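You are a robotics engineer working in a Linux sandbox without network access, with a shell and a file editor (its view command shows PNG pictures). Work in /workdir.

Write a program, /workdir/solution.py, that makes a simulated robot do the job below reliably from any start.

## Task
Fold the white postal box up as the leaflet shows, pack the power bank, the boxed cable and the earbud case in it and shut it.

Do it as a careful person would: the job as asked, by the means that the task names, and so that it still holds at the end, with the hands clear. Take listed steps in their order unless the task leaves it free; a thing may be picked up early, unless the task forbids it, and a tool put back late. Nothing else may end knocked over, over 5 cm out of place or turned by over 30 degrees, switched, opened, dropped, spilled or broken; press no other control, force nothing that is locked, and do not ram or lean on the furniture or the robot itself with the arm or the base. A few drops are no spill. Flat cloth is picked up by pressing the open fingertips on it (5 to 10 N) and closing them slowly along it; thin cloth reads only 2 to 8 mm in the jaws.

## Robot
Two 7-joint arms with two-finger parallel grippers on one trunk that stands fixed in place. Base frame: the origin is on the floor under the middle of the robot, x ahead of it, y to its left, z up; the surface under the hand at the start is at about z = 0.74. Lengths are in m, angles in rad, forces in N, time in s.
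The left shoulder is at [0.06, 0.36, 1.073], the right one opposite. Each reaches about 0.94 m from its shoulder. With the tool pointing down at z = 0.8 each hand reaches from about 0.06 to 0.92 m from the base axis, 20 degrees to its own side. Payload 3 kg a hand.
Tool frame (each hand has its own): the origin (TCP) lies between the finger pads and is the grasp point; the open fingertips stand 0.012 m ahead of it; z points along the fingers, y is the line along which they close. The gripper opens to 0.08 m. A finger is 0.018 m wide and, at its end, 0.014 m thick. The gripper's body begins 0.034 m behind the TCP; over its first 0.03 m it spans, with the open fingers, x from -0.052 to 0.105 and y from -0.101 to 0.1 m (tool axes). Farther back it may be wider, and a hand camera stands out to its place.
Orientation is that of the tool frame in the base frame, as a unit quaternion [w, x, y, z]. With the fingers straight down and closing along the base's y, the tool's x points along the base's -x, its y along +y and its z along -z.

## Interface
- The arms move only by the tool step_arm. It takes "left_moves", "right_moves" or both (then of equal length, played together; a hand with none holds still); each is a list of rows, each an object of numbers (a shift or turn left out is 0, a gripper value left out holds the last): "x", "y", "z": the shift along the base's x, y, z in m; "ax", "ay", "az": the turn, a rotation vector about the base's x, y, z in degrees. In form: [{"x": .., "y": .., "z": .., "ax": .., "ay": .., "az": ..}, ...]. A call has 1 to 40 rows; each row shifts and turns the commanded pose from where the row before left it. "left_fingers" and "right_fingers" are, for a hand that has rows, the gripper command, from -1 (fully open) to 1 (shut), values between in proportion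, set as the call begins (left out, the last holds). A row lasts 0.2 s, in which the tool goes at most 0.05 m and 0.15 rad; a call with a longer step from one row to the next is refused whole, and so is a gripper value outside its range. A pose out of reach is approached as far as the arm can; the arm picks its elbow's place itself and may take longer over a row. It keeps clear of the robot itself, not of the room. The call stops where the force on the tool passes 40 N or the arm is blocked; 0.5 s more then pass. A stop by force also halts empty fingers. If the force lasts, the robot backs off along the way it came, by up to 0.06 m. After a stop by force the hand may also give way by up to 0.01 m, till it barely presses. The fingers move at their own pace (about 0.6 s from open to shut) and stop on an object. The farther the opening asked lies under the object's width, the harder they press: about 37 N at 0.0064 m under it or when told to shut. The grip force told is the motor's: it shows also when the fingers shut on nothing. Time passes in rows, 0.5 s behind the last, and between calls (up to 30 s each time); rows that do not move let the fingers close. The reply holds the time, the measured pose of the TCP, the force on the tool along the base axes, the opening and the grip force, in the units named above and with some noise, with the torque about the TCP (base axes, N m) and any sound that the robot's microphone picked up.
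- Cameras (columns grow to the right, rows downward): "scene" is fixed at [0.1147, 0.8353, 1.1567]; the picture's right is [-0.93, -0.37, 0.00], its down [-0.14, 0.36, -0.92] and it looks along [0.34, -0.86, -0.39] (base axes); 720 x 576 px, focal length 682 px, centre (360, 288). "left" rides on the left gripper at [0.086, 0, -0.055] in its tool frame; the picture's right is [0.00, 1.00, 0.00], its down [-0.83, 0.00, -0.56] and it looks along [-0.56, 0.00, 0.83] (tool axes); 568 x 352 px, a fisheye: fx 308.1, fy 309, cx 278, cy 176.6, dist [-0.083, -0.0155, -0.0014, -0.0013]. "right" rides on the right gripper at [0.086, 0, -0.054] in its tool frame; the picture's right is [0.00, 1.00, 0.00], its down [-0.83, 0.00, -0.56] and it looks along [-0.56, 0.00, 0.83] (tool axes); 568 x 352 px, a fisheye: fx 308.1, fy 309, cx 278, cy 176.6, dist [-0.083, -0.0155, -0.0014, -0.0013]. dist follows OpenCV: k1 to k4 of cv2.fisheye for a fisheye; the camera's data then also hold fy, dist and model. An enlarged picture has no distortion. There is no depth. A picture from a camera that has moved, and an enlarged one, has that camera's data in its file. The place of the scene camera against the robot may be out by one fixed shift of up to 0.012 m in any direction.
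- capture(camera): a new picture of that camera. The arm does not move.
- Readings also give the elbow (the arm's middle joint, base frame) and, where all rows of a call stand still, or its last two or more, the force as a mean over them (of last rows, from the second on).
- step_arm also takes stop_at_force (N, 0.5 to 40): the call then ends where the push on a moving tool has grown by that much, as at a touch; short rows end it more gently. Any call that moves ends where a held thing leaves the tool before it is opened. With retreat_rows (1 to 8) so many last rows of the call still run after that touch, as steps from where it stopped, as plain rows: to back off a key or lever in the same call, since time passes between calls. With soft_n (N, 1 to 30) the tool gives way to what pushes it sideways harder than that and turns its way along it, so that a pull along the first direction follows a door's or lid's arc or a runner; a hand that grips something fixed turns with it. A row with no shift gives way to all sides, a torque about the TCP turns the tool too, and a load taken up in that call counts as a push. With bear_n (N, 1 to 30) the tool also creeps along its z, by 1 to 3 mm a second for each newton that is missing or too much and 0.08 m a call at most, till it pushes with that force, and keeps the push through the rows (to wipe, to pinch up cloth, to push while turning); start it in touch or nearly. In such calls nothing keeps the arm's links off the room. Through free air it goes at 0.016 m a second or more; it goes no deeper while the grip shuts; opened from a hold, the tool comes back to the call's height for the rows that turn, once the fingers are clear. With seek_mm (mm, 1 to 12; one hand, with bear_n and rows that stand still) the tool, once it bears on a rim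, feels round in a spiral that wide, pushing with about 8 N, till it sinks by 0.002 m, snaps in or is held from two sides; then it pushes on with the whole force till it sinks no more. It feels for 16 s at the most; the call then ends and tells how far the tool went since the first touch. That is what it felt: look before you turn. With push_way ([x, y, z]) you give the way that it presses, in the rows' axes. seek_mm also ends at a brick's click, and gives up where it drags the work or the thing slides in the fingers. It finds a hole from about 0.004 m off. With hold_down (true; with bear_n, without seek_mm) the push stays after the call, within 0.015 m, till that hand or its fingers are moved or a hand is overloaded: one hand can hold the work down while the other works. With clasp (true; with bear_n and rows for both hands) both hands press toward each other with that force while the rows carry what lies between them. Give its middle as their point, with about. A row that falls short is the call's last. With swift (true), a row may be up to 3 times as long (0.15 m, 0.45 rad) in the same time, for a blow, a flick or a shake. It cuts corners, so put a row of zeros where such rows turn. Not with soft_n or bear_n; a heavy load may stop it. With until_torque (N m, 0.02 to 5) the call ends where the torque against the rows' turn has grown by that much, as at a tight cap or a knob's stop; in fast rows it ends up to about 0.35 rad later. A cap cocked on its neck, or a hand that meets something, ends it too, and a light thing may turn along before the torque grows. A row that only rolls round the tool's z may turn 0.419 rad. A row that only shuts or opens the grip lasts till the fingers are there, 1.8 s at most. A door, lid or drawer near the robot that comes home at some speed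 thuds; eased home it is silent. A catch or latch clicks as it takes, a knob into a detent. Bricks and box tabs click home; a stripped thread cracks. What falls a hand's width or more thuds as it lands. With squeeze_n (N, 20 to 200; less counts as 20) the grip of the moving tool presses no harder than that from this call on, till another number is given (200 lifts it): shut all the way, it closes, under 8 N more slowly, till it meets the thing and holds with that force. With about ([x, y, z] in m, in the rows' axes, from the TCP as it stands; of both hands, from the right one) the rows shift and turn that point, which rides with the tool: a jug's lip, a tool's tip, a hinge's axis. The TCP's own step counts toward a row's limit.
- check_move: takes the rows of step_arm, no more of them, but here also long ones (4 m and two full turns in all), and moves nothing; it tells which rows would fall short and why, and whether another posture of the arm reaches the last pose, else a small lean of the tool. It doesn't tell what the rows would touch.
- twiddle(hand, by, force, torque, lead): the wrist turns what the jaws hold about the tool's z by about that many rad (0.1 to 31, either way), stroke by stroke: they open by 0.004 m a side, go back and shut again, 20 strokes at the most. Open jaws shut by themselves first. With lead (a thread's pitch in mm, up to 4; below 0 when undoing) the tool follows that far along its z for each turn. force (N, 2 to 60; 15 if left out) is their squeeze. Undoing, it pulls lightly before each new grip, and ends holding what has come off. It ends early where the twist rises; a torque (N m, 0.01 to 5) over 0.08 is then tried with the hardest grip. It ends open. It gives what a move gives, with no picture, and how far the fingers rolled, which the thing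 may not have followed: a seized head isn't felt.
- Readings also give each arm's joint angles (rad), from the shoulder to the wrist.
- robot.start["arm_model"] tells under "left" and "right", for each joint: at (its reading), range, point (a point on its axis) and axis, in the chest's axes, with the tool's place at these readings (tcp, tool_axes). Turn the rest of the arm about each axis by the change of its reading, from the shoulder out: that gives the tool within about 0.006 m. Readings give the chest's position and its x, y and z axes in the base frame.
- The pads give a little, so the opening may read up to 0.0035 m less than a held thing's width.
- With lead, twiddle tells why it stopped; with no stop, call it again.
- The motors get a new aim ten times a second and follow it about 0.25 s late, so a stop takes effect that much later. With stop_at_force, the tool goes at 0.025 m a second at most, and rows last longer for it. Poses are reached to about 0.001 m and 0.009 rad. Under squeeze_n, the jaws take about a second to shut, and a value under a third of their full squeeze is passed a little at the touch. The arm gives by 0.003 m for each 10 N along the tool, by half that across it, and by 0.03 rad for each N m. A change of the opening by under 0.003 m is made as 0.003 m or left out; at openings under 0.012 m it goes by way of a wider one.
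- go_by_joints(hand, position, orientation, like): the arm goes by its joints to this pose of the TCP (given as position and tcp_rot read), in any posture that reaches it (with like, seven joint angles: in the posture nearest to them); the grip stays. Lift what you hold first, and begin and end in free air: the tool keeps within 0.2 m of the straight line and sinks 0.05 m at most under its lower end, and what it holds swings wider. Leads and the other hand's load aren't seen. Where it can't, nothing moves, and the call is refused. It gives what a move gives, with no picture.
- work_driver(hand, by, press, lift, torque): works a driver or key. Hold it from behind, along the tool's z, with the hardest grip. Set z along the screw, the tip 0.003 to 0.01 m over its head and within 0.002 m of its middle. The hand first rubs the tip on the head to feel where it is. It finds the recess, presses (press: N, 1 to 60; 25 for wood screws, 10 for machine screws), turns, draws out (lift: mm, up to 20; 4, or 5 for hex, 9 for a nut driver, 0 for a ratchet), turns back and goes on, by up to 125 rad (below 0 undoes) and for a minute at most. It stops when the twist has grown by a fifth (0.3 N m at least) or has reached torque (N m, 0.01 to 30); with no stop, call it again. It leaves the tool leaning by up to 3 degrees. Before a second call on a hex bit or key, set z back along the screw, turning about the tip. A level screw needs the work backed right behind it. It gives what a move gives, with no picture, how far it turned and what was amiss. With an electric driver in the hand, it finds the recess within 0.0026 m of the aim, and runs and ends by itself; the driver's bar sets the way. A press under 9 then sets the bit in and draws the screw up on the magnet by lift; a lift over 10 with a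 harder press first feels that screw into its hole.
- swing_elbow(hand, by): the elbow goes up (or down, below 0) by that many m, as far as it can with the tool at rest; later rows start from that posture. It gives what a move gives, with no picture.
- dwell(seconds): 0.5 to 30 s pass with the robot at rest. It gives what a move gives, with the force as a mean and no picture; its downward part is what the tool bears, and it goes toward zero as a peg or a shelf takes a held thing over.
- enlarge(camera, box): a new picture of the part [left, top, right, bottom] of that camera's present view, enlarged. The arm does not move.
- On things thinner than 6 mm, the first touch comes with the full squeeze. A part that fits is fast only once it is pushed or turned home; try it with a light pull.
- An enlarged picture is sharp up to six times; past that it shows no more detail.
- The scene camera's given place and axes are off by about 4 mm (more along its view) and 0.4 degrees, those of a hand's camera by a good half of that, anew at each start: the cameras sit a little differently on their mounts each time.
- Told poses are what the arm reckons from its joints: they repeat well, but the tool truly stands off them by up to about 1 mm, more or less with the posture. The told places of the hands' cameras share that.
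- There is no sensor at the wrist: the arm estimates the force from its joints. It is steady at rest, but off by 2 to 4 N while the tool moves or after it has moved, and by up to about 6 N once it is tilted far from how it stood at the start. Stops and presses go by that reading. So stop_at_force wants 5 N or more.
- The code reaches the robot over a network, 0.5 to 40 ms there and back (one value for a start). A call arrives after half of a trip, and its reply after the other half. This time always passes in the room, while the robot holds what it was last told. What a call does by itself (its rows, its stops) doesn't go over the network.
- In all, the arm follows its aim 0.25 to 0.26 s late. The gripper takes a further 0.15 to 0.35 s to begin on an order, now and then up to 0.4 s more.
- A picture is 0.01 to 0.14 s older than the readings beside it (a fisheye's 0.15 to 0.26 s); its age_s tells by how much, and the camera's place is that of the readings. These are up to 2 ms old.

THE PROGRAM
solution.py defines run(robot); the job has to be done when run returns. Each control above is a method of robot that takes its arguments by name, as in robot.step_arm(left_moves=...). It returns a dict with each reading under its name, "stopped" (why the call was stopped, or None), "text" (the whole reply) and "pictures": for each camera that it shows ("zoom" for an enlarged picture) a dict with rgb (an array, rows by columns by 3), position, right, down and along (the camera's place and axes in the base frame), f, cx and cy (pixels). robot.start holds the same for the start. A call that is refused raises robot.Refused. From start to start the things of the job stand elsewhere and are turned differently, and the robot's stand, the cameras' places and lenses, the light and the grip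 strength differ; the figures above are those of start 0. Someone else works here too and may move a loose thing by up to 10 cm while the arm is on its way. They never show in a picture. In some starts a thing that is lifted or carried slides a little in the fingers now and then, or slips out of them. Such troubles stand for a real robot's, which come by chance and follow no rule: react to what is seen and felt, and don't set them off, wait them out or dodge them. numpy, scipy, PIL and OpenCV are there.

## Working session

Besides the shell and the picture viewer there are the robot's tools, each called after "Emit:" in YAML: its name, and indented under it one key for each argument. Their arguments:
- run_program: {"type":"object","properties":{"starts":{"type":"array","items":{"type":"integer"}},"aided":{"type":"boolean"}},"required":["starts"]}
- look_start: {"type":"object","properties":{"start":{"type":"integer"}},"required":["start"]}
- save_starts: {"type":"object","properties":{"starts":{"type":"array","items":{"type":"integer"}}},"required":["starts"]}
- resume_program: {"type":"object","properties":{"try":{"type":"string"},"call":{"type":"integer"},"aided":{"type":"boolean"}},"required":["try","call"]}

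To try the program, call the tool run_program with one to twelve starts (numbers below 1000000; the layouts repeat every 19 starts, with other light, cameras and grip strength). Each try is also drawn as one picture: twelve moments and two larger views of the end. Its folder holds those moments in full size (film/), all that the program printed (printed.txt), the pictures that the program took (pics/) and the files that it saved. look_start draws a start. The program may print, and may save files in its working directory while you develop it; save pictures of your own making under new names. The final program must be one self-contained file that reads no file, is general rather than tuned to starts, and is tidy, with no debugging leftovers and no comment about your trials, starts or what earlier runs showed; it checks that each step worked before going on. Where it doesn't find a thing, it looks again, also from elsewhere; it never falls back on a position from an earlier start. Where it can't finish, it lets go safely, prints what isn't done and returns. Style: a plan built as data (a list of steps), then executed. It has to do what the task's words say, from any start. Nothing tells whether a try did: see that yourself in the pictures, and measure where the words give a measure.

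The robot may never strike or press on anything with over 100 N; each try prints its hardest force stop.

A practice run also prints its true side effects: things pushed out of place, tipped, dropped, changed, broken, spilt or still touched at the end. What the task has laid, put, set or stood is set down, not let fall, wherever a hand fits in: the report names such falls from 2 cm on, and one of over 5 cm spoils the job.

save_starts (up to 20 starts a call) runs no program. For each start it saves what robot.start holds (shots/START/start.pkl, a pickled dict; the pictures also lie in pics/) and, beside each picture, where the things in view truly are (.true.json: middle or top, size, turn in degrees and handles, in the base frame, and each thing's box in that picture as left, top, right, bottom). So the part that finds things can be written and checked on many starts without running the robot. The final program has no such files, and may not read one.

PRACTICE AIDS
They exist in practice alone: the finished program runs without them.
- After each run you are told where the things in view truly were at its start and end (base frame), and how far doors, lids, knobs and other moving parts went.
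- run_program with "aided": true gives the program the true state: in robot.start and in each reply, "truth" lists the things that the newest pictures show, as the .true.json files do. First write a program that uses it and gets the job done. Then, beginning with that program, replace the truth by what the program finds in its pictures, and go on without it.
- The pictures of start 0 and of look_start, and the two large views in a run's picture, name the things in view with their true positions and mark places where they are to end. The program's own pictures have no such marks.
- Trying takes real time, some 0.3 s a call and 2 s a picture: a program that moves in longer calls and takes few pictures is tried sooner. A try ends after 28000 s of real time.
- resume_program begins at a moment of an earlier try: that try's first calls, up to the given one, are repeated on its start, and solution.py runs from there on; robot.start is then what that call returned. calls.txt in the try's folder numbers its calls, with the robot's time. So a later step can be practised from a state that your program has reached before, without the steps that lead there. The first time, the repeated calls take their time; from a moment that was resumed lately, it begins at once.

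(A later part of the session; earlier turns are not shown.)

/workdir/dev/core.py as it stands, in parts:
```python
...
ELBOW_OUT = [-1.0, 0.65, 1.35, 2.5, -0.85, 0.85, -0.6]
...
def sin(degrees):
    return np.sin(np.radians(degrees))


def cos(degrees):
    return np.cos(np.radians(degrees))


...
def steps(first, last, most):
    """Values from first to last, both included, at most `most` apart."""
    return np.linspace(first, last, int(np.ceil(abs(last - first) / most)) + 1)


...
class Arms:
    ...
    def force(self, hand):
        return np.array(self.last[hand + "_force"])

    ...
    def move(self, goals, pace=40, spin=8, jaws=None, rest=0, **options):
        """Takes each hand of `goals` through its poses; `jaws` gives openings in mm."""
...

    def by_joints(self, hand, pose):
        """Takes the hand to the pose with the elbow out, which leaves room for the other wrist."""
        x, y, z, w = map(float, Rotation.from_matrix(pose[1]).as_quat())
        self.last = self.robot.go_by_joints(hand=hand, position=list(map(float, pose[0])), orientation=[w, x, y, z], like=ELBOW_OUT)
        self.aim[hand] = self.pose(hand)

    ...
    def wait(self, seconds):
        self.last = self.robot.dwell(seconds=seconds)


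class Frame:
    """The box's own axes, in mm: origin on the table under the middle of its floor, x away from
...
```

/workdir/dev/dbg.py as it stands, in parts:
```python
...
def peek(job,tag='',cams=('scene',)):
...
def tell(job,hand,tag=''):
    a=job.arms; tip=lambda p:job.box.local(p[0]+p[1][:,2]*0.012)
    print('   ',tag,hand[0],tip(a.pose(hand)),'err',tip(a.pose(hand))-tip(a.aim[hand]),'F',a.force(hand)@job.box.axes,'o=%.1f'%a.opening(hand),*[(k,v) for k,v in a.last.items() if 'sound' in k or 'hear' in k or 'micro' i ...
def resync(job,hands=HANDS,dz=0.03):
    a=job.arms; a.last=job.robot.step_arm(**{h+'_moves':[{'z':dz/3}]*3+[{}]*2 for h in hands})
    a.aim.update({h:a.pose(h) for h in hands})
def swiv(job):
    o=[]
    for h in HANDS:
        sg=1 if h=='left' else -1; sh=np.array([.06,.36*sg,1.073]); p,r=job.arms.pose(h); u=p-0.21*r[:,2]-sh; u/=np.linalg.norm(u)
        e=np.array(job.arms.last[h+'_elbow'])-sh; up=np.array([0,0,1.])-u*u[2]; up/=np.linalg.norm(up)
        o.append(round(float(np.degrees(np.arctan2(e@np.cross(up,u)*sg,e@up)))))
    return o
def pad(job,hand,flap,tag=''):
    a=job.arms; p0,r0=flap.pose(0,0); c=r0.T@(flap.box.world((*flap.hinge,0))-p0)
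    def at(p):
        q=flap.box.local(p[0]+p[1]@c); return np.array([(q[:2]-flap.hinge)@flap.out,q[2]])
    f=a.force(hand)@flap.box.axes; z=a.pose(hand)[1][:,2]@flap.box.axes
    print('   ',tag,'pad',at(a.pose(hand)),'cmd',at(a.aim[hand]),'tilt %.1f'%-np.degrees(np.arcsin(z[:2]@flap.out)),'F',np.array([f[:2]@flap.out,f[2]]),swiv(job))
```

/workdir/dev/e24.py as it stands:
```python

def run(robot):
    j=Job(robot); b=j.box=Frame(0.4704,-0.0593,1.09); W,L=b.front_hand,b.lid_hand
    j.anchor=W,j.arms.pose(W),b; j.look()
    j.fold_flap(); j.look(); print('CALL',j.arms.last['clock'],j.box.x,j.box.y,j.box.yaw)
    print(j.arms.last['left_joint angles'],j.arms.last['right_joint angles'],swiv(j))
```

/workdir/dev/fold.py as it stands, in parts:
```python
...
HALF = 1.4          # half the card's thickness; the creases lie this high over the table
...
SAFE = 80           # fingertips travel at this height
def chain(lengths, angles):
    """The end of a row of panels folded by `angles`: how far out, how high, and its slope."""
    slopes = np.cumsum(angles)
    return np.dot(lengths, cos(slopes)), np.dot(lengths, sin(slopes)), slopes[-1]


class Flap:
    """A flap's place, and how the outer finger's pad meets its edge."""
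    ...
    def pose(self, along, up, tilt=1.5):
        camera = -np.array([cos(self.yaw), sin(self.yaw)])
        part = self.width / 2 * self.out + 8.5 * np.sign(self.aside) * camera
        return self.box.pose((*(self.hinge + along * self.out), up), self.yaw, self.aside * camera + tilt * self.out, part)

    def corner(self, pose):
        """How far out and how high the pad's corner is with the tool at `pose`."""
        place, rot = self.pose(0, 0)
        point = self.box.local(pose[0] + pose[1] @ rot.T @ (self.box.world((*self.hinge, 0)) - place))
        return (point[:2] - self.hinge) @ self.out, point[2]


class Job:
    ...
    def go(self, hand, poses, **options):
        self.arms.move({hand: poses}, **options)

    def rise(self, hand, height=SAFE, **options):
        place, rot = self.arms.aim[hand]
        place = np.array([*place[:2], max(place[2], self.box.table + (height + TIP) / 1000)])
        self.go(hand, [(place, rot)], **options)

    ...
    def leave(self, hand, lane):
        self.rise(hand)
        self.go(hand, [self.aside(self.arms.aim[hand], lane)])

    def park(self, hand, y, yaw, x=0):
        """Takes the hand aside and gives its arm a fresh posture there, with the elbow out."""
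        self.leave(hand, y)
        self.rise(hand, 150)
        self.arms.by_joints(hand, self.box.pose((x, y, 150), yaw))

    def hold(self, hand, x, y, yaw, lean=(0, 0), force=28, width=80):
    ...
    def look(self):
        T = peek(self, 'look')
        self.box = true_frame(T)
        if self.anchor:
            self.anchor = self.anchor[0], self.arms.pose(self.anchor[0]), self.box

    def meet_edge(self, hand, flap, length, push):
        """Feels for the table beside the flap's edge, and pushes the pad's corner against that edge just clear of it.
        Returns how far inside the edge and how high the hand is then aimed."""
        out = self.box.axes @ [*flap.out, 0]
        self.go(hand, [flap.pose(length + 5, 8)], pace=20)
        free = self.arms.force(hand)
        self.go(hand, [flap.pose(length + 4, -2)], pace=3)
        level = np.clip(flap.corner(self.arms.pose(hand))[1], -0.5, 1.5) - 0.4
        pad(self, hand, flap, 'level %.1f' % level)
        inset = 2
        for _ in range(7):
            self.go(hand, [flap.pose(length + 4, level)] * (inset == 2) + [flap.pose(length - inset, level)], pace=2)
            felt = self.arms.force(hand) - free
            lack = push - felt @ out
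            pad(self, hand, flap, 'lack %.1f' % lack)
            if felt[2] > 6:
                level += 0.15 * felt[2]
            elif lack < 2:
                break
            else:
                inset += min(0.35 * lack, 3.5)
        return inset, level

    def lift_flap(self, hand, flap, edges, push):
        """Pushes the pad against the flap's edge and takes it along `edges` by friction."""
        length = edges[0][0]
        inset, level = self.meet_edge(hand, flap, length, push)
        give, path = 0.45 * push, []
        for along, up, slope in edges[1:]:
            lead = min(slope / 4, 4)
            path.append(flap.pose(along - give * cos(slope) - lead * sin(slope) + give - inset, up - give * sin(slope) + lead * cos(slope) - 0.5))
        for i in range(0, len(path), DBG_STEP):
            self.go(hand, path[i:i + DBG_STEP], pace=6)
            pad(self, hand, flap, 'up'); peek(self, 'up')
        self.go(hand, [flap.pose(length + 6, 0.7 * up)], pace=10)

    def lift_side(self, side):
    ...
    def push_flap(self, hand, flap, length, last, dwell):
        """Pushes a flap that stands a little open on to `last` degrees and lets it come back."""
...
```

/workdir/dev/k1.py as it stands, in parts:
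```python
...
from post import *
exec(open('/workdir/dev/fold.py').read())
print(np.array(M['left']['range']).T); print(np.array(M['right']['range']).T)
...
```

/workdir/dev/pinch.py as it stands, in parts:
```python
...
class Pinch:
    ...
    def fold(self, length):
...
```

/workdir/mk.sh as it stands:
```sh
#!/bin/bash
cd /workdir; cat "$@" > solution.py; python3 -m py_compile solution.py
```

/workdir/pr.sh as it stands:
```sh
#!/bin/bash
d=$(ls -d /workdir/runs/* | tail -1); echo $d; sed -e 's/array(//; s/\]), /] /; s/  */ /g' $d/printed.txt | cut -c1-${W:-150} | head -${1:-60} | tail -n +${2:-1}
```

```bash
cd /workdir && python3 - <<'E'
s=open('dev/fold.py').read()
a=s.index('    def meet_edge'); b=s.index('    def lift_flap')
s=s[:a]+'''    def meet_edge(self, hand, flap, length, push):
        """Feels for the table beside the flap's edge and slides the pad's corner lightly along it against that edge.
        Returns how far inside the edge the hand is then aimed."""
        out = self.box.axes @ [*flap.out, 0]
        self.go(hand, [flap.pose(length + 5, 8)], pace=20)
        free = self.arms.force(hand)
        self.go(hand, [flap.pose(length + 4, -2)], pace=3)
        table = np.clip(flap.corner(self.arms.pose(hand))[1], -0.5, 1.5)
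        pad(self, hand, flap, 'table %.1f' % table)
        inset, level = 1.5, table - 1
        self.go(hand, [flap.pose(length + 4, level)])
        for _ in range(10):
            self.go(hand, [flap.pose(length - inset, level)], pace=2)
            felt, hover = self.arms.force(hand) - free, flap.corner(self.arms.pose(hand))[1] - table
            lack = push - felt @ out
            pad(self, hand, flap, 'lack %.1f' % lack)
            if felt[2] > 8:
                level += 0.12 * felt[2]
            elif hover > 0.4 and lack > push / 2:
                level -= hover + 0.2
            elif lack > 2:
                inset += min(0.4 * lack, 3.5)
            else:
                break
        return inset

'''+s[b:]
s=s.replace("inset, level = self.meet_edge","inset = self.meet_edge")
open('dev/fold.py','w').write(s)
E
./mk.sh dev/core.py dev/dbg.py dev/fold.py dev/e24.py
```

```text
(no output)
```

Emit:
resume_program:
  try: "063_start5"
  call: 263
  aided: true

```text
start 5: the program ran to its end; ended at 453 s after 23 calls; force stops 0; side effects: post box back is still touched; post box lid is still touched; picture: runs/065_start5/film.png
truly, at the start (base frame, m): white postal box middle [0.451, 0.046, 0.741], turned 2.0 degrees; power bank middle [0.5, 0.49, 0.75], turned 94.0 degrees; white postal box inside top [0.451, 0.047, 0.743], turned 2.0 degrees; boxed cable middle [0.575, -0.237, 0.75], turned 54.0 degrees; earbud case middle [0.457, -0.36, 0.75], turned -166.0 degrees; white postal box right lid wing middle [0.558, 0.246, 0.741], turned to 0.0 degrees (shut 90.0, open 0.0); box leaflet middle [0.844, 0.251, 0.873], turned -95.0 degrees; white postal box inner wall middle [0.457, -0.105, 0.741], turned to 0.0 degrees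 (shut 90.0, open 0.0); white postal box right back ear middle [0.572, 0.149, 0.741], turned to 0.0 degrees (shut 90.0, open 0.0); white postal box wall top middle [0.456, -0.079, 0.741], turned to -0.0 degrees (shut 90.0, open 0.0); white postal box right front ear middle [0.579, -0.052, 0.741], turned to -0.0 degrees (shut 90.0, open 0.0); white postal box front wall middle [0.455, -0.054, 0.741], turned to -0.0 degrees (shut 90.0, open 0.0); white postal box lid middle [0.444, 0.239, 0.741], turned to 0.0 degrees (shut 90.0, open 0.0); white postal box lid flap middle [0.441, 0.328, 0.741], turned to 0.0 degrees (shut 90.0, open 0.0); white postal box back wall middle [0.448, 0.145, 0.741], turned to -0.0 degrees (shut 90.0, open 0.0); white postal box right side middle [0.575, 0.05, 0.741], turned to 0.0 degrees (shut 90.0, open 0.0)
truly, at the end (base frame, m): white postal box middle [0.469, -0.063, 0.742], turned 1.0 degrees; power bank middle [0.5, 0.49, 0.75], turned 94.0 degrees; white postal box inside top [0.469, -0.061, 0.743], turned 1.0 degrees; white postal box lid middle [0.466, 0.131, 0.741], turned to 0.1 degrees (shut 90.0, open 0.0); white postal box back wall middle [0.467, 0.037, 0.741], turned to -0.1 degrees (shut 90.0, open 0.0); white postal box left lid wing middle [0.371, 0.132, 0.759], turned to 95.3 degrees (shut 90.0, open 0.0); white postal box lid flap middle [0.465, 0.2, 0.76], turned to 97.4 degrees (shut 90.0, open 0.0); white postal box right lid wing middle [0.562, 0.135, 0.759], turned to 94.7 degrees (shut 90.0, open 0.0); white postal box left back ear middle [0.392, 0.009, 0.763], turned to 90.7 degrees (shut 90.0, open 0.0); white postal box right back ear middle [0.544, 0.011, 0.764], turned to 90.9 degrees (shut 90.0, open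 0.0); white postal box left side middle [0.368, -0.064, 0.764], turned to 91.6 degrees (shut 90.0, open 0.0); white postal box right side middle [0.571, -0.061, 0.764], turned to 88.8 degrees (shut 90.0, open 0.0); white postal box inner wall middle [0.469, -0.132, 0.765], turned to 97.3 degrees (shut 90.0, open 0.0); white postal box wall top middle [0.469, -0.136, 0.787], turned to 81.7 degrees (shut 90.0, open 0.0); box leaflet middle [0.844, 0.251, 0.873], turned -95.0 degrees
truly, parts that move: white postal box right lid wing turns from 90 (shut) to 0 (open) degrees: 0 at the start, 0 to 94.7 on the way, 94.7 at the end; white postal box inner wall turns from 90 (shut) to 0 (open) degrees: 0 at the start, 0 to 97.3 on the way, 97.3 at the end; white postal box right back ear turns from 90 (shut) to 0 (open) degrees: 0 at the start, 0 to 90.9 on the way, 90.9 at the end; white postal box wall top turns from 90 (shut) to 0 (open) degrees: -0 at the start, -0 to 81.7 on the way, 81.7 at the end; white postal box right front ear turns from 90 (shut) to 0 (open) degrees: -0 at the start, -0 to -0 on the way, -0 at the end; white postal box front wall turns from 90 (shut) to 0 (open) degrees: -0 at the start, -0 to -0 on the way, -0 at the end; white postal box lid turns from 90 (shut) to 0 (open) degrees: 0 at the start, 0 to 0.1 on the way, 0.1 at the end; white postal box lid flap turns from 90 (shut) to 0 (open) degrees: 0 at the start, 0 to 162.3 on the way, 97.4 at the end
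  ## look t=412 (array([-0.4, -1.7,  2. ]), 1.0, 0) llwing=95 rlwing=95 lbear=91 rbear=91 lside=92 rside=89 iwall=97 wtop=82
    table 0.9 pad [41.2  0.9] cmd [41. -2.] tilt 2.0 F [3.1 9.2] [75, 7]
    lack 13.9 pad [37.2  1.3] cmd [35.5 -0.1] tilt 1.7 F [5.2 5.3] [75, 7]
    lack 6.2 pad [36.8  1.6] cmd [32.  -0.1] tilt 1.5 F [12.9  7.3] [75, 7]
    lack 2.6 pad [35.4  1.8] cmd [29.5 -0.1] tilt 1.3 F [16.5  7.3] [75, 7]
    lack 0.7 pad [34.9  1.9] cmd [28.5 -0.1] tilt 1.2 F [18.4  8.3] [75, 7]
    lack 2.5 pad [34.6  1.9] cmd [28.5  0.9] tilt 1.3 F [16.5  5.1] [75, 7]
    lack 0.4 pad [34.3  2. ] cmd [27.4  0.9] tilt 1.1 F [18.7  5.2] [75, 7]
    up pad [ 9.8 26.5] cmd [ 9.5 26.5] tilt 1.8 F [ 2.3 -1.3] [75, 6]
  ## up t=425 (array([-0.7, -2.3,  2. ]), 1.0, 0) lflap=9 llwing=95 rlwing=95 lbear=91 rbear=91 lside=92 rside=89 iwall=97 wtop=82
  ## look t=426 (array([-0.7, -2.3,  2. ]), 1.0, 0) lflap=9 llwing=95 rlwing=95 lbear=91 rbear=91 lside=92 rside=89 iwall=97 wtop=82
    over l [ 14.2 207.3  15.9] err [-0.2  0.3  1.8] F [1.5 2.  3. ] o=60.1
  ## over t=433 (array([-0.8, -0.3,  2. ]), 1.0, 0) lflap=162 rlwing=95 llwing=95 lbear=91 rbear=91 lside=92 rside=89 iwall=97 wtop=82
  ## look t=452 (array([-0.1, -0.6,  2. ]), 1.0, 0) llwing=95 lflap=97 rlwing=95 lbear=91 rbear=91 lside=92 rside=89 iwall=97 wtop=82
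CALL 452.5 0.4687755364659053 -0.06266403987928865 0.8232616782937048
[-1.227, 1.288, 1.403, 2.271, -1.121, 1.454, -2.192] [0.871, 0.684, -0.019, 2.012, -0.899, 0.319, 1.686] [73, 7]
```

```bash
cd /workdir && tail -2 runs/065_start5/calls.txt; python3 - <<'E'
s=open('dev/fold.py').read()
s=s.replace("self.arms.by_joints(hand, self.box.pose((x, y, 150), yaw))","self.arms.by_joints(hand, self.box.pose((x, y, 150), yaw), 90 - abs(yaw))")
s+='''
    def lift_lid(self):
        hand = self.box.lid_hand
        flap = Flap(self.box, (10, 76.6), (0, 1), -180, 15, 60)
        self.go(hand, [flap.pose(196, SAFE)], jaws={hand: 60})
        self.lift_flap(hand, flap, [chain((45, 144.4), (a, min(0.7 * a, 12))) for a in steps(0, 44, 2)], 8)

    def shut_lid(self):
        hand = self.box.lid_hand

        def behind(wall, lid, inset, tilt, gap=0):
            along, up, slope = chain((45, 143), (wall, lid))
            steep = max(slope, 90 - tilt)
            off = HALF + gap + 8.5 * abs(sin(steep + tilt))
            return self.box.pose((0, 76.6 + along - inset * cos(steep) + off * sin(steep), HALF + up - inset * sin(steep) - off * cos(steep)), -90, (0, tilt))

        self.go(hand, [self.box.pose((0, 295, SAFE), -90, (0, 30))], jaws={hand: 80})
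        self.go(hand, [self.box.pose((0, 290, 22), -90, (0, 30))], pace=20)
        for part in ([behind(a, min(0.6 * (a - 8), 14), 20, 30) for a in steps(12, 50, 8)], [behind(a, 14, 20, 30) for a in steps(58, 90, 8)],
                     [behind(90, a, 22, 30) for a in steps(20, 40, 5)], [behind(90, a, 25, 25) for a in steps(45, 60, 5)], [behind(90, a, 28, 20) for a in steps(63, 72, 3)],
                     [behind(90, a, 30, 15) for a in steps(74, 80, 2)], [behind(90, a, 30, 12) for a in steps(82, 91, 2)]):
            self.go(hand, part, pace=8)
            tell(self, hand, 'lid'); tell(self, self.box.front_hand, 'holder'); peek(self, 'lid', ('scene', 'zoom'))
'''
open('dev/fold.py','w').write(s)
s=open('dev/core.py').read()
s=s.replace('def by_joints(self, hand, pose):','def by_joints(self, hand, pose, roll=0):').replace("like=ELBOW_OUT)","like=[*ELBOW_OUT[:6], ELBOW_OUT[6] + np.radians(roll)])")
open('dev/core.py','w').write(s)
E
cat > dev/e25.py <<'E'

def run(robot):
    j=Job(robot); b=j.box=Frame(0.4688,-0.0627,0.82); W,L=b.front_hand,b.lid_hand
    resync(j,(W,),0.03); j.park(W,-60,90); j.look()
    j.hold(W,0,-15,90,force=28); j.look()
    j.lift_lid(); j.park(L,330,-90); j.rise(W); j.look(); b=j.box
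    print('CALL',j.arms.last['clock'],j.box.x,j.box.y,j.box.yaw,swiv(j))
    j.go(W,[b.pose((0,-78,SAFE),90,(0,-35)),b.pose((0,-78,56),90,(0,-35))])
    j.go(W,[b.pose((0,-76.5,42),90,(0,-35))],pace=3); tell(j,W,'top'); j.look()
    j.shut_lid()
    j.arms.wait(10); j.rise(W); peek(j,'held',('scene','zoom'))
    print('CALL',j.arms.last['clock'])
    j.rise(L,150,pace=8); peek(j,'free',('scene','zoom'))
E
./mk.sh dev/core.py dev/dbg.py dev/fold.py dev/e25.py
```

```text
285 452.5 s step_arm
286 452.5 s capture
```

Emit:
resume_program:
  try: "065_start5"
  call: 286
  aided: true

```text
start 5: the program ran to its end; ended at 535 s after 60 calls; force stops 0; side effects: none; picture: runs/066_start5/film.png
truly, at the start (base frame, m): white postal box middle [0.451, 0.046, 0.741], turned 2.0 degrees; power bank middle [0.5, 0.49, 0.75], turned 94.0 degrees; white postal box inside top [0.451, 0.047, 0.743], turned 2.0 degrees; boxed cable middle [0.575, -0.237, 0.75], turned 54.0 degrees; earbud case middle [0.457, -0.36, 0.75], turned -166.0 degrees; white postal box right lid wing middle [0.558, 0.246, 0.741], turned to 0.0 degrees (shut 90.0, open 0.0); box leaflet middle [0.844, 0.251, 0.873], turned -95.0 degrees; white postal box inner wall middle [0.457, -0.105, 0.741], turned to 0.0 degrees (shut 90.0, open 0.0); white postal box right back ear middle [0.572, 0.149, 0.741], turned to 0.0 degrees (shut 90.0, open 0.0); white postal box wall top middle [0.456, -0.079, 0.741], turned to -0.0 degrees (shut 90.0, open 0.0); white postal box right front ear middle [0.579, -0.052, 0.741], turned to -0.0 degrees (shut 90.0, open 0.0); white postal box front wall middle [0.455, -0.054, 0.741], turned to -0.0 degrees (shut 90.0, open 0.0); white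 postal box lid middle [0.444, 0.239, 0.741], turned to 0.0 degrees (shut 90.0, open 0.0); white postal box lid flap middle [0.441, 0.328, 0.741], turned to 0.0 degrees (shut 90.0, open 0.0); white postal box back wall middle [0.448, 0.145, 0.741], turned to -0.0 degrees (shut 90.0, open 0.0); white postal box right side middle [0.575, 0.05, 0.741], turned to 0.0 degrees (shut 90.0, open 0.0)
truly, at the end (base frame, m): white postal box middle [0.467, -0.077, 0.741], turned 1.0 degrees; power bank middle [0.5, 0.49, 0.75], turned 94.0 degrees; white postal box inside top [0.467, -0.075, 0.743], turned 1.0 degrees; boxed cable middle [0.575, -0.237, 0.75], turned 54.0 degrees; white postal box wall top middle [0.468, -0.15, 0.787], turned to 81.7 degrees (shut 90.0, open 0.0); white postal box inner wall middle [0.468, -0.147, 0.765], turned to 97.3 degrees (shut 90.0, open 0.0); white postal box front wall middle [0.468, -0.154, 0.764], turned to 89.4 degrees (shut 90.0, open 0.0); white postal box lid flap middle [0.467, -0.019, 0.91], turned to 97.2 degrees (shut 90.0, open 0.0); white postal box lid middle [0.466, 0.013, 0.846], turned to 51.9 degrees (shut 90.0, open 0.0); white postal box left side middle [0.366, -0.078, 0.764], turned to 91.6 degrees (shut 90.0, open 0.0); white postal box right side middle [0.569, -0.076, 0.764], turned to 89.4 degrees (shut 90.0, open 0.0); white postal box right lid wing middle [0.562, -0.003, 0.845], turned to 94.6 degrees (shut 90.0, open 0.0); white postal box left lid wing middle [0.371, -0.005, 0.845], turned to 95.2 degrees (shut 90.0, open 0.0); white postal box left back ear middle [0.391, -0.005, 0.763], turned to 90.2 degrees (shut 90.0, open 0.0); white postal box right back ear middle [0.543, -0.002, 0.764], turned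 to 88.3 degrees (shut 90.0, open 0.0); white postal box back wall middle [0.466, 0.014, 0.759], turned to 50.3 degrees (shut 90.0, open 0.0)
truly, parts that move: white postal box right lid wing turns from 90 (shut) to 0 (open) degrees: 0 at the start, 0 to 94.7 on the way, 94.6 at the end; white postal box inner wall turns from 90 (shut) to 0 (open) degrees: 0 at the start, 0 to 97.3 on the way, 97.3 at the end; white postal box right back ear turns from 90 (shut) to 0 (open) degrees: 0 at the start, 0 to 93.4 on the way, 88.3 at the end; white postal box wall top turns from 90 (shut) to 0 (open) degrees: -0 at the start, -0 to 81.7 on the way, 81.7 at the end; white postal box right front ear turns from 90 (shut) to 0 (open) degrees: -0 at the start, -0 to -0 on the way, -0 at the end; white postal box front wall turns from 90 (shut) to 0 (open) degrees: -0 at the start, -0 to 89.9 on the way, 89.4 at the end; white postal box lid turns from 90 (shut) to 0 (open) degrees: 0 at the start, 0 to 91.2 on the way, 51.9 at the end; white postal box lid flap turns from 90 (shut) to 0 (open) degrees: 0 at the start, 0 to 162.3 on the way, 97.2 at the end
=7 rlwing=95 llwing=95
    lid l [ -0.1 169.  141.6] err [-0.1  0.7 -0.5] F [-0.6  3.4 -0.6] o=79.9
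    holder r [  0.  -76.6  48.4] err [ 0.  -0.1  6.4] F [-1.1 -4.3 16.9] o=79.9
  ## lid t=507 (array([ 0.7, -0.6,  4. ]), 1.0, 2) wtop=82 lflap=97 iwall=97 lid=26 llwing=95 rlwing=95 lside=92 rside=89 bwall=38 lbear=91 rbear=91
    lid l [  0.1  53.9 167.9] err [ 0.1 -0.2  0.3] F [-0.6  3.4 -0.3] o=79.9
    holder r [  0.2 -75.8  48.5] err [0.2 0.7 6.5] F [-0.5 -2.3 16.8] o=79.9
  ## lid t=511 (array([0.7, 0.4, 2. ]), 1.0, 0) wtop=82 iwall=97 lflap=97 lid=25 llwing=95 rlwing=95 lside=92 rside=89 bwall=82 rbear=91 lbear=91
    lid l [  0.6   2.4 142. ] err [0.6 0.3 0.1] F [-2.7  3.2  0.3] o=79.9
    holder r [  0.2 -75.8  48.5] err [0.2 0.7 6.5] F [-0.2 -2.5 16.7] o=79.9
  ## lid t=514 (array([0.7, 0.4, 2. ]), 1.0, 0) wtop=82 iwall=97 lflap=97 lid=39 llwing=95 rlwing=95 lside=92 rside=89 bwall=91 rbear=91 lbear=91 fwall=90
    lid l [  0.7 -24.8 107. ] err [ 0.7 -0.2 -0.2] F [-1.9  4.   0.5] o=79.9
    holder r [  0.3 -75.7  48.5] err [0.3 0.8 6.5] F [ 0.6 -2.5 15.9] o=79.9
  ## lid t=516 (array([0.7, 0.4, 2. ]), 1.0, 0) wtop=82 fwall=90 iwall=97 lflap=97 lid=60 rlwing=95 llwing=95 bwall=91 lside=92 rside=89 rbear=91 lbear=91
    lid l [  0.4 -32.   83.6] err [0.4 0.3 0.1] F [0.1 2.1 1. ] o=79.9
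    holder r [  0.3 -75.8  48.5] err [0.3 0.7 6.5] F [ 1.  -2.4 15.6] o=79.9
  ## lid t=517 (array([0.7, 0.4, 1. ]), 1.0, 0) wtop=82 lflap=97 fwall=90 iwall=97 lid=72 llwing=95 rlwing=95 bwall=91 lside=92 rside=89 lbear=91 rbear=91
    lid l [  0.8 -34.4  68.1] err [ 0.8 -0.1 -0. ] F [-1.8  1.9  1.6] o=79.9
    holder r [  0.3 -75.8  48.5] err [0.3 0.7 6.5] F [ 0.2 -2.4 14.9] o=79.9
  ## lid t=519 (array([0.7, 0.4, 2. ]), 1.0, 0) wtop=82 lflap=97 fwall=90 iwall=97 lid=80 rlwing=95 llwing=95 lside=92 rside=89 bwall=91 rbear=91 lbear=91
    lid l [  2.  -36.5  59.5] err [ 2.  -0.1 11.8] F [-3.5 11.3 24.3] o=79.9
    holder r [  0.3 -77.8  48.1] err [ 0.3 -1.3  6.1] F [-1.3 -7.6 15.5] o=79.9
  ## lid t=520 (array([0.7, 0.4, 5. ]), 1.0, 2) wtop=82 lflap=97 fwall=89 iwall=97 lid=86 rlwing=95 llwing=95 rside=89 lside=92 bwall=90 rbear=91 lbear=91
  ## held t=532 (array([ 0.7, -2.6,  1. ]), 0.0, 0) lid=91 wtop=82 lflap=97 iwall=97 fwall=89 rlwing=95 llwing=95 rside=89 lside=92 bwall=90 rbear=93 lbear=91
CALL 532.0
  ## free t=535 (array([ -0.5, -12.6,   1. ]), 1.0, 0) wtop=82 iwall=97 fwall=89 lflap=97 lid=52 lside=92 rside=89 rlwing=95 llwing=95 lbear=90 rbear=88 bwall=50
```

View /workdir/runs/066_start5/film.png

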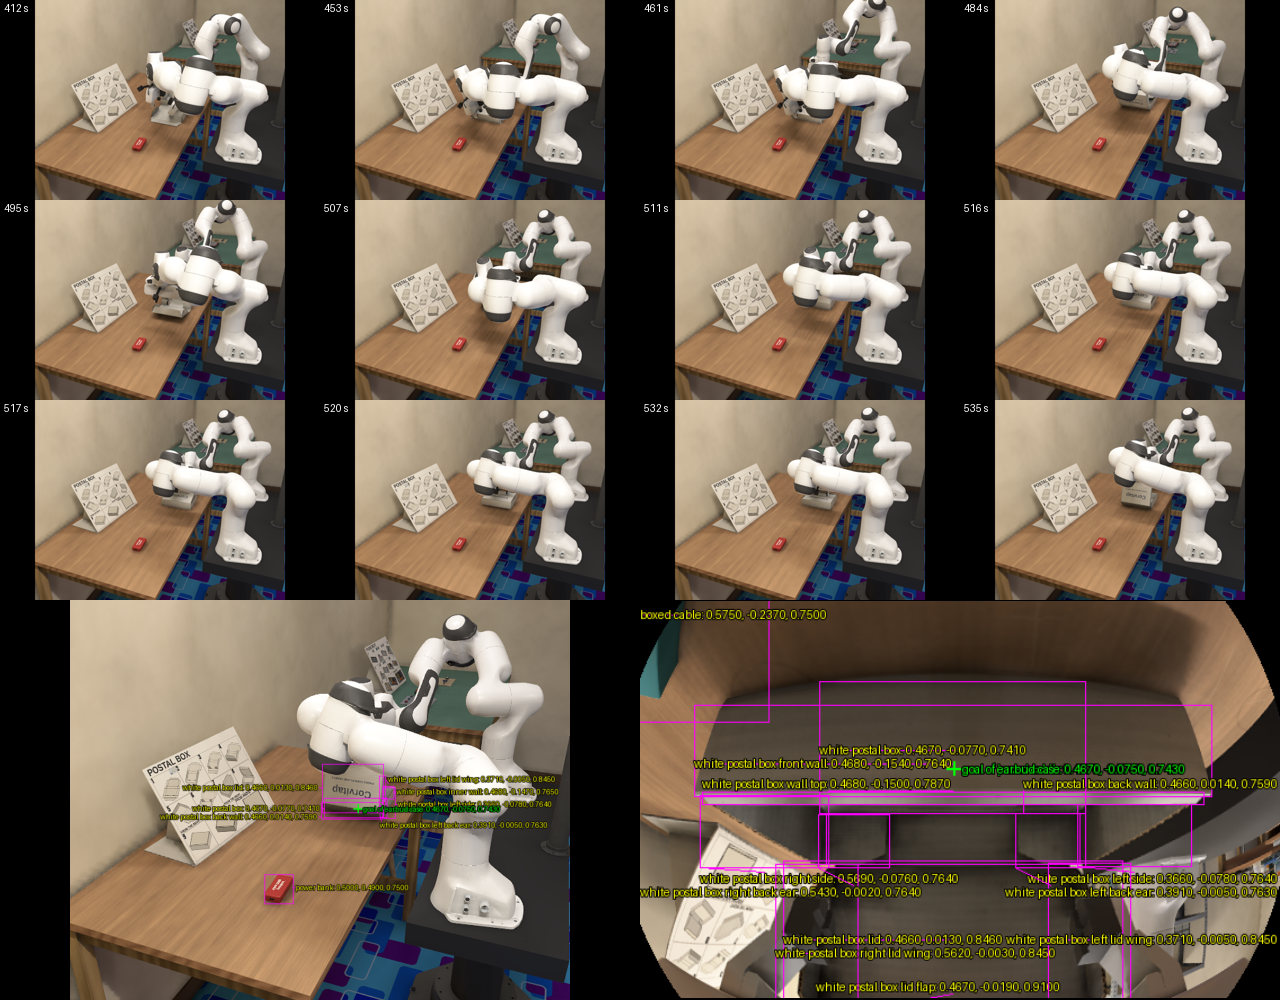

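```bash
cd /workdir && ./pr.sh 16; ls runs/066_start5/pics | tail -8; tail -22 runs/066_start5/calls.txt | tr '\n' ';'
```

```text
/workdir/runs/066_start5
 ## look t=461 ([-0.8, -1.3, 2. ] 1.0, 0) lflap=97 wtop=82 iwall=97 rlwing=95 rside=89 lside=92 llwing=95 rbear=91 lbear=91
 hold r [ 0.3 -14.3 2.9] err [ 0.9 3.6 10.8] F [-1.5 0. 26.6] o=79.9
 ## look t=466 ([ 0.3, -0.3, 1. ] 1.0, 0) iwall=97 wtop=82 lside=92 rside=89 lflap=97 lbear=91 rbear=91 rlwing=95 llwing=95
 table 0.8 pad [194.7 0.8] cmd [193.4 -2. ] tilt 2.0 F [3.9 7.4] [75, 40]
 lack 3.5 pad [190.6 1.5] cmd [187.9 -0.2] tilt 1.8 F [5.3 3.9] [76, 40]
 lack 2.0 pad [189.5 1.4] cmd [186.5 -0.2] tilt 1.8 F [6.8 4.6] [76, 40]
 up pad [109.7 149.7] cmd [108.5 149.7] tilt 1.5 F [ 3. -1.8] [73, 40]
 ## up t=484 ([ 0.3, -0.3, 1. ] 1.0, 0) lflap=97 iwall=97 wtop=82 lid=27 lside=92 rside=89 bwall=33 rlwing=95 lbear=91 rbear=91 llwing=95
 ## look t=495 ([-0.6, -0.3, 1. ] 1.0, 0) wtop=82 iwall=97 lside=92 rside=89 lflap=97 lbear=91 rbear=91 bwall=7 lid=7 rlwing=95 llwing=95
CALL 495.0 0.4672919998829781 -0.06439777365827005 0.8736819472328499 [64, 36]
 top r [ -0.1 -75.7 48.3] err [-0.1 0.8 6.3] F [ 0.2 -0.6 16.5] o=79.9
 ## look t=498 ([-0.3, 0.4, 1. ] 1.0, 0) wtop=82 iwall=97 lflap=97 lside=92 rside=89 lbear=91 rbear=91 bwall=7 lid=7 rlwing=95 llwing=95
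 lid l [ -0.1 169. 141.6] err [-0.1 0.7 -0.5] F [-0.6 3.4 -0.6] o=79.9
 holder r [ 0. -76.6 48.4] err [ 0. -0.1 6.4] F [-1.1 -4.3 16.9] o=79.9
 ## lid t=507 ([ 0.7, -0.6, 4. ] 1.0, 2) wtop=82 lflap=97 iwall=97 lid=26 llwing=95 rlwing=95 lside=92 rside=89 bwall=38 lbear=91 rbear=91
 lid l [ 0.1 53.9 167.9] err [ 0.1 -0.2 0.3] F [-0.6 3.4 -0.3] o=79.9
396_scene.json
396_scene.png
397_zoom.json
397_zoom.png
399_scene.json
399_scene.png
400_zoom.json
400_zoom.png
325 513.5 s step_arm;326 513.5 s capture;327 513.5 s enlarge;328 515.7 s step_arm;329 515.7 s capture;330 515.8 s enlarge;331 517.1 s step_arm;332 517.2 s capture;333 517.2 s enlarge;334 518.6 s step_arm;335 518.6 s capture;336 518.7 s enlarge;337 520.4 s step_arm;338 520.5 s capture;339 520.5 s enlarge;340 531.1 s dwell;341 532.0 s step_arm;342 532.0 s capture;343 532.1 s enlarge;344 535.3 s step_arm;345 535.3 s capture;346 535.4 s enlarge;
```

```bash
cd /workdir && ls runs/066_start5/pics/*zoom.png | tail -5; python3 -c "
from PIL import Image
import glob
f=sorted(glob.glob('runs/066_start5/pics/*zoom.png'))[-4:]
im=[Image.open(x).resize((600,480)) for x in f]
o=Image.new('RGB',(1200,960))
for i,x in enumerate(im): o.paste(x,(i%2*600,i//2*480))
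o.save('pics/t.png')"
```

```text
runs/066_start5/pics/387_zoom.png
runs/066_start5/pics/390_zoom.png
runs/066_start5/pics/393_zoom.png
runs/066_start5/pics/397_zoom.png
runs/066_start5/pics/400_zoom.png
```

View /workdir/pics/t.png

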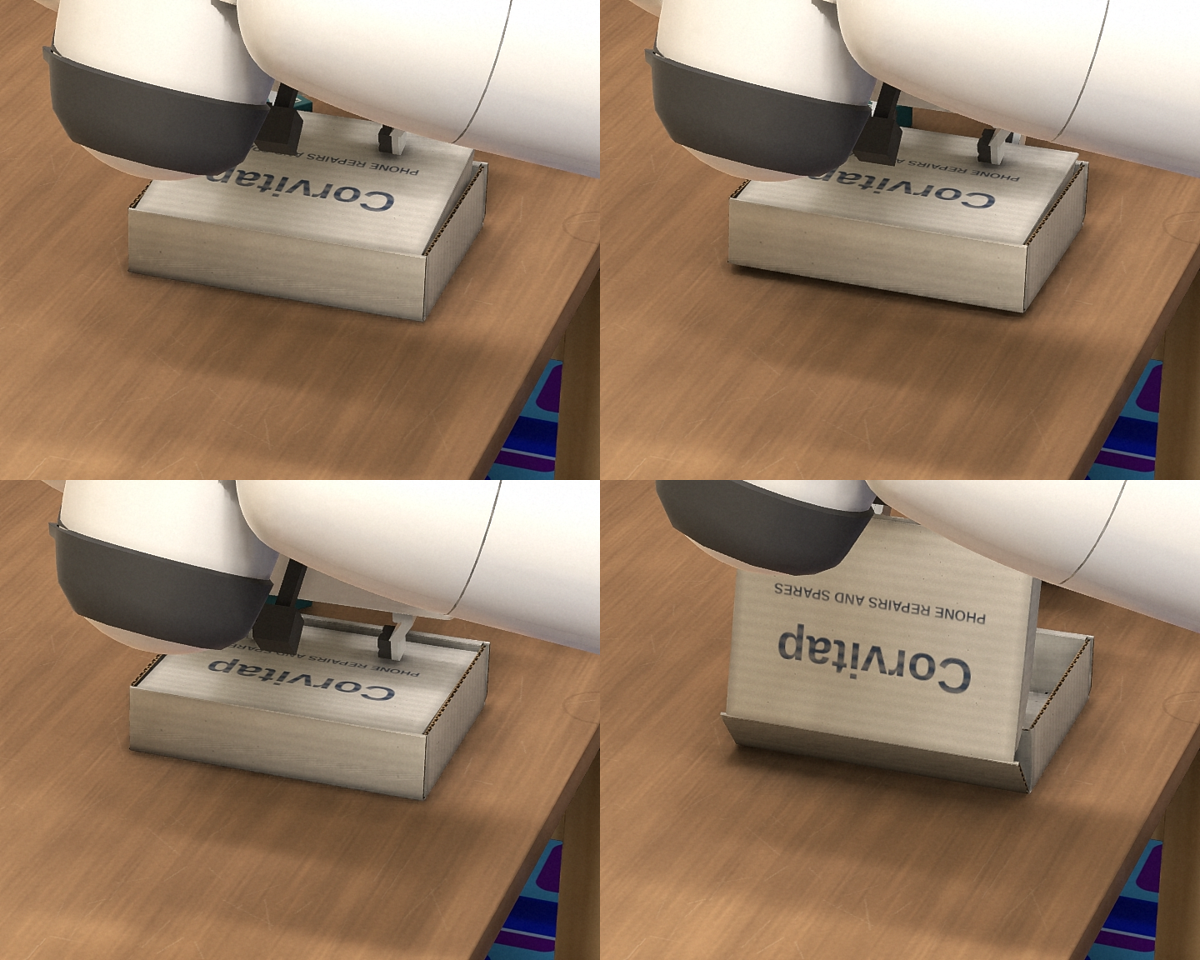

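```bash
cd /workdir && grep -n " 42[4-7]\." runs/065_start5/calls.txt; python3 - <<'E'
s=open('dev/fold.py').read()
s=s.replace("        self.go(hand, [flap.pose(length + 6, 0.7 * up)], pace=10)\n","        if back:\n            self.go(hand, [flap.pose(length + 6, 0.7 * up)], pace=10)\n").replace("def lift_flap(self, hand, flap, edges, push):","def lift_flap(self, hand, flap, edges, push, back=True):")
s=s[:s.index('    def lift_lid')]+'''    def steady_front(self):
        hand = self.box.front_hand
        self.go(hand, [self.box.pose((0, -78, z), 90, (0, -35)) for z in (SAFE, 56)], jaws={hand: 80})
        self.go(hand, [self.box.pose((0, -76.5, 40), 90, (0, -35))], pace=3)

    def swing_lid(self):
        """The outer finger swings the lid over till the wings are in, then slides back behind the back wall,
        which leaves the lid under the inner finger."""
        hand = self.box.lid_hand
        flap = Flap(self.box, (20, 76.6), (0, 1), -180, 15)

        def behind(wall, lid, inset, tilt):
            along, up, slope = chain((45, 143), (wall, lid))
            steep = max(slope, 90 - tilt)
            return flap.pose(along - inset * cos(steep) + HALF * sin(steep), HALF + up - inset * sin(steep) - HALF * cos(steep), tilt)

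        self.go(hand, [flap.pose(196, SAFE)], jaws={hand: 80})
        self.lift_flap(hand, flap, [chain((45, 144.4), (a, min(0.9 * a, 22))) for a in steps(0, 32, 2)], 8, False)
        for part in ([behind(a, 24, min((a - 32) / 1.5, 14), (a - 30) / 3) for a in steps(38, 90, 6)], [behind(90, a, 16, a / 2 + 5) for a in steps(30, 50, 5)] + [behind(90, 59, 20, 31)],
                     [behind(90, 59, 80, 31), behind(90, 59, 146, 31)], [flap.pose(5, 36, 29), flap.pose(1.4, 34, 28)]):
            self.go(hand, part, pace=8, spin=4)
            tell(self, hand, 'lid'); tell(self, self.box.front_hand, 'holder'); peek(self, 'lid')

    def tuck_flap(self):
        hand, other = self.box.front_hand, self.box.lid_hand
        brace = Flap(self.box, (20, 76.6), (0, 1), -180, 15)

        def edge(y, z):
            return self.box.pose((0, y, z), 90, (0, -30), (0, 8.5))

        self.go(hand, [edge(-85, 62), edge(-98, 68), edge(-94, 78)], pace=10)
        peek(self, 'free')
        self.go(hand, [edge(-76, 74), edge(-60, 66)], pace=4)
        tell(self, other, 'lid'); tell(self, hand, 'push'); peek(self, 'pushed', ('scene', 'zoom'))
        self.arms.move({hand: [edge(-64, 58)], other: [brace.pose(1.4, 33, 18)]}, pace=1.5, spin=2)
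        tell(self, other, 'lid'); tell(self, hand, 'push'); peek(self, 'in', ('scene', 'zoom'))
        self.go(hand, [edge(-90, 62), edge(-130, 90)], pace=10)
        peek(self, 'alone')
        self.go(other, [brace.pose(1.4, 31, 10)], pace=2, spin=2)
        tell(self, other, 'lid'); peek(self, 'home', ('scene', 'zoom'))
'''
open('dev/fold.py','w').write(s)
E
cat > dev/e25.py <<'E'

def run(robot):
    j=Job(robot); b=j.box=Frame(0.4688,-0.0627,0.82); W,L=b.front_hand,b.lid_hand
    j.anchor=W,j.arms.pose(W),b; j.look()
    j.push_flap(L, Flap(j.box, (22, 264.6), (0, 1), -180, 22, 60), 37, 135, 0); j.leave(L,340)
    resync(j,(W,),0.03); j.park(W,-130,90); j.look(); b=j.box
    print('CALL',j.arms.last['clock'],j.box.x,j.box.y,j.box.yaw,swiv(j))
    j.steady_front(); j.look()
    j.swing_lid()
    print('CALL',j.arms.last['clock'],j.box.x,j.box.y,j.box.yaw,swiv(j))
    j.tuck_flap()
    print('CALL',j.arms.last['clock'])
    j.rise(L,150,pace=8); peek(j,'free',('scene','zoom')); j.arms.wait(20); peek(j,'later')
E
./mk.sh dev/core.py dev/dbg.py dev/fold.py dev/e25.py
```

```text
275:275 424.8 s step_arm
276:276 424.8 s capture
277:277 426.2 s step_arm
278:278 426.2 s capture
279:279 427.4 s step_arm
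```

Emit:
resume_program:
  try: "065_start5"
  call: 278
  aided: true

```text
start 5: the program crashed; ended at 454 s after 18 calls; force stops 1, the hardest at 43 N; side effects: post box front is still touched; post box roll is still touched; post box flap is still touched; picture: runs/067_start5/film.png
truly, at the start (base frame, m): white postal box middle [0.451, 0.046, 0.741], turned 2.0 degrees; power bank middle [0.5, 0.49, 0.75], turned 94.0 degrees; white postal box inside top [0.451, 0.047, 0.743], turned 2.0 degrees; boxed cable middle [0.575, -0.237, 0.75], turned 54.0 degrees; earbud case middle [0.457, -0.36, 0.75], turned -166.0 degrees; white postal box right lid wing middle [0.558, 0.246, 0.741], turned to 0.0 degrees (shut 90.0, open 0.0); box leaflet middle [0.844, 0.251, 0.873], turned -95.0 degrees; white postal box inner wall middle [0.457, -0.105, 0.741], turned to 0.0 degrees (shut 90.0, open 0.0); white postal box right back ear middle [0.572, 0.149, 0.741], turned to 0.0 degrees (shut 90.0, open 0.0); white postal box wall top middle [0.456, -0.079, 0.741], turned to -0.0 degrees (shut 90.0, open 0.0); white postal box right front ear middle [0.579, -0.052, 0.741], turned to -0.0 degrees (shut 90.0, open 0.0); white postal box front wall middle [0.455, -0.054, 0.741], turned to -0.0 degrees (shut 90.0, open 0.0); white postal box lid middle [0.444, 0.239, 0.741], turned to 0.0 degrees (shut 90.0, open 0.0); white postal box lid flap middle [0.441, 0.328, 0.741], turned to 0.0 degrees (shut 90.0, open 0.0); white postal box back wall middle [0.448, 0.145, 0.741], turned to -0.0 degrees (shut 90.0, open 0.0); white postal box right side middle [0.575, 0.05, 0.741], turned to 0.0 degrees (shut 90.0, open 0.0)
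truly, at the end (base frame, m): white postal box middle [0.469, -0.065, 0.742], turned 1.0 degrees; power bank middle [0.5, 0.49, 0.75], turned 94.0 degrees; white postal box inside top [0.469, -0.063, 0.743], turned 1.0 degrees; boxed cable middle [0.575, -0.237, 0.75], turned 54.0 degrees; white postal box wall top middle [0.47, -0.138, 0.787], turned to 81.7 degrees (shut 90.0, open 0.0); white postal box front wall middle [0.47, -0.142, 0.764], turned to 89.4 degrees (shut 90.0, open 0.0); white postal box inner wall middle [0.47, -0.134, 0.765], turned to 97.3 degrees (shut 90.0, open 0.0); white postal box lid flap middle [0.465, 0.214, 0.753], turned to 38.9 degrees (shut 90.0, open 0.0); white postal box lid middle [0.466, 0.129, 0.742], turned to -0.7 degrees (shut 90.0, open 0.0); white postal box right lid wing middle [0.562, 0.133, 0.759], turned to 94.7 degrees (shut 90.0, open 0.0); white postal box left lid wing middle [0.371, 0.13, 0.759], turned to 95.3 degrees (shut 90.0, open 0.0); white postal box left side middle [0.368, -0.066, 0.764], turned to 91.5 degrees (shut 90.0, open 0.0); white postal box right side middle [0.571, -0.063, 0.764], turned to 88.9 degrees (shut 90.0, open 0.0); white postal box back wall middle [0.467, 0.035, 0.742], turned to 0.5 degrees (shut 90.0, open 0.0); white postal box right back ear middle [0.544, 0.009, 0.764], turned to 90.9 degrees (shut 90.0, open 0.0); white postal box left back ear middle [0.392, 0.007, 0.763], turned to 90.6 degrees (shut 90.0, open 0.0)
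truly, parts that move: white postal box right lid wing turns from 90 (shut) to 0 (open) degrees: 0 at the start, 0 to 94.7 on the way, 94.7 at the end; white postal box inner wall turns from 90 (shut) to 0 (open) degrees: 0 at the start, 0 to 97.3 on the way, 97.3 at the end; white postal box right back ear turns from 90 (shut) to 0 (open) degrees: 0 at the start, 0 to 90.9 on the way, 90.9 at the end; white postal box wall top turns from 90 (shut) to 0 (open) degrees: -0 at the start, -0 to 81.7 on the way, 81.7 at the end; white postal box right front ear turns from 90 (shut) to 0 (open) degrees: -0 at the start, -0 to -0 on the way, -0 at the end; white postal box front wall turns from 90 (shut) to 0 (open) degrees: -0 at the start, -0 to 89.4 on the way, 89.4 at the end; white postal box lid turns from 90 (shut) to 0 (open) degrees: 0 at the start, -0.7 to 0.1 on the way, -0.7 at the end; white postal box lid flap turns from 90 (shut) to 0 (open) degrees: 0 at the start, 0 to 132 on the way, 38.9 at the end
  ## look t=426 (array([ 0.2, -0.3,  2. ]), 1.0, 0) lflap=9 llwing=95 rlwing=95 lbear=91 rbear=91 lside=92 rside=89 iwall=97 wtop=82
    over l [ 14.8 215.5  27.9] err [0.4 0.4 1.1] F [-0.7  2.5  1.9] o=60.5
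  ## over t=432 (array([ 0.2, -0.3,  2. ]), 1.0, 0) lflap=132 rlwing=95 llwing=95 lbear=91 rbear=91 lside=92 rside=89 iwall=97 wtop=82
  ## look t=448 (array([-0.6, -1.2,  2. ]), 1.0, 0) lflap=66 wtop=82 iwall=97 rlwing=95 llwing=95 lside=92 rside=89 rbear=91 lbear=91
CALL 447.9 0.46762226498355314 -0.06428944236451781 0.808003842014052 [73, 33]
  ## look t=451 (array([0.4, 0.3, 2. ]), 1.0, 0) wtop=82 iwall=97 lflap=66 lside=92 rside=89 lbear=91 rbear=91 rlwing=95 llwing=95
Traceback (most recent call last):
  File "solution.py", line 496, in run
    j.swing_lid()
    ~~~~~~~~~~~^^
  File "solution.py", line 465, in swing_lid
    self.lift_flap(hand, flap, [chain((45, 144.4), (a, min(0.9 * a, 22))) for a in steps(0, 32, 2)], 8, False)
    ~~~~~~~~~~~~~~^^^^^^^^^^^^^^^^^^^^^^^^^^^^^^^^^^^^^^^^^^^^^^^^^^^^^^^^^^^^^^^^^^^^^^^^^^^^^^^^^^^^^^^^^^^^
  File "solution.py", line 296, in lift_flap
    inset = self.meet_edge(hand, flap, length, push)
  File "solution.py", line 271, in meet_edge
    self.go(hand, [flap.pose(length + 5, 8)], pace=20)
    ~~~~~~~^^^^^^^^^^^^^^^^^^^^^^^^^^^^^^^^^^^^^^^^^^^
  File "solution.py", line 218, in go
    self.arms.move({hand: poses}, **options)
    ~~~~~~~~~~~~~~^^^^^^^^^^^^^^^^^^^^^^^^^^
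  File "solution.py", line 85, in move
    raise Failed("the arm stopped: %s" % trouble)
<run_path>.Failed: the arm stopped: stopped in row 4 (left hand): the force on the tool passed its limit at 43 N (the readings are from after the stop); the commanded pose is now the measured one
```

```bash
cd /workdir && ./pr.sh 50 | sed 's/wtop=82//; s/iwall=97//; s/[lr]side=[0-9]*//g; s/  */ /g'
```

```text
/workdir/runs/067_start5
 ## look t=426 ([ 0.2, -0.3, 2. ] 1.0, 0) lflap=9 llwing=95 rlwing=95 lbear=91 rbear=91 
 over l [ 14.8 215.5 27.9] err [0.4 0.4 1.1] F [-0.7 2.5 1.9] o=60.5
 ## over t=432 ([ 0.2, -0.3, 2. ] 1.0, 0) lflap=132 rlwing=95 llwing=95 lbear=91 rbear=91 
 ## look t=448 ([-0.6, -1.2, 2. ] 1.0, 0) lflap=66 rlwing=95 llwing=95 rbear=91 lbear=91
CALL 447.9 0.46762226498355314 -0.06428944236451781 0.808003842014052 [73, 33]
 ## look t=451 ([0.4, 0.3, 2. ] 1.0, 0) lflap=66 lbear=91 rbear=91 rlwing=95 llwing=95
Traceback (most recent call last):
 File "solution.py", line 496, in run
 j.swing_lid()
 ~~~~~~~~~~~^^
 File "solution.py", line 465, in swing_lid
 self.lift_flap(hand, flap, [chain((45, 144.4), (a, min(0.9 * a, 22))) for a in steps(0, 32, 2)], 8, False)
 ~~~~~~~~~~~~~~^^^^^^^^^^^^^^^^^^^^^^^^^^^^^^^^^^^^^^^^^^^^^^^^^^^^^^^^^^^^^^^^^^^^^^^^^^^^^^^^^^^^^^^^^^^^
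 File "solution.py", line 296, in lift_flap
 inset = self.meet_edge(hand, flap, length, push)
 File "solution.py", line 271, in meet_edge
 self.go(hand, [flap.pose(length + 5, 8)], pace=20)
 ~~~~~~~^^^^^^^^^^^^^^^^^^^^^^^^^^^^^^^^^^^^^^^^^^^
 File "solution.py", line 218, in go
 self.arms.move({hand: poses}, **options)
 ~~~~~~~~~~~~~~^^^^^^^^^^^^^^^^^^^^^^^^^^
 File "solution.py", line 85, in move
 raise Failed("the arm stopped: %s" % trouble)
<run_path>.Failed: the arm stopped: stopped in row 4 (left hand): the force on the tool passed its limit at 43 N (the readings are from after the stop
```

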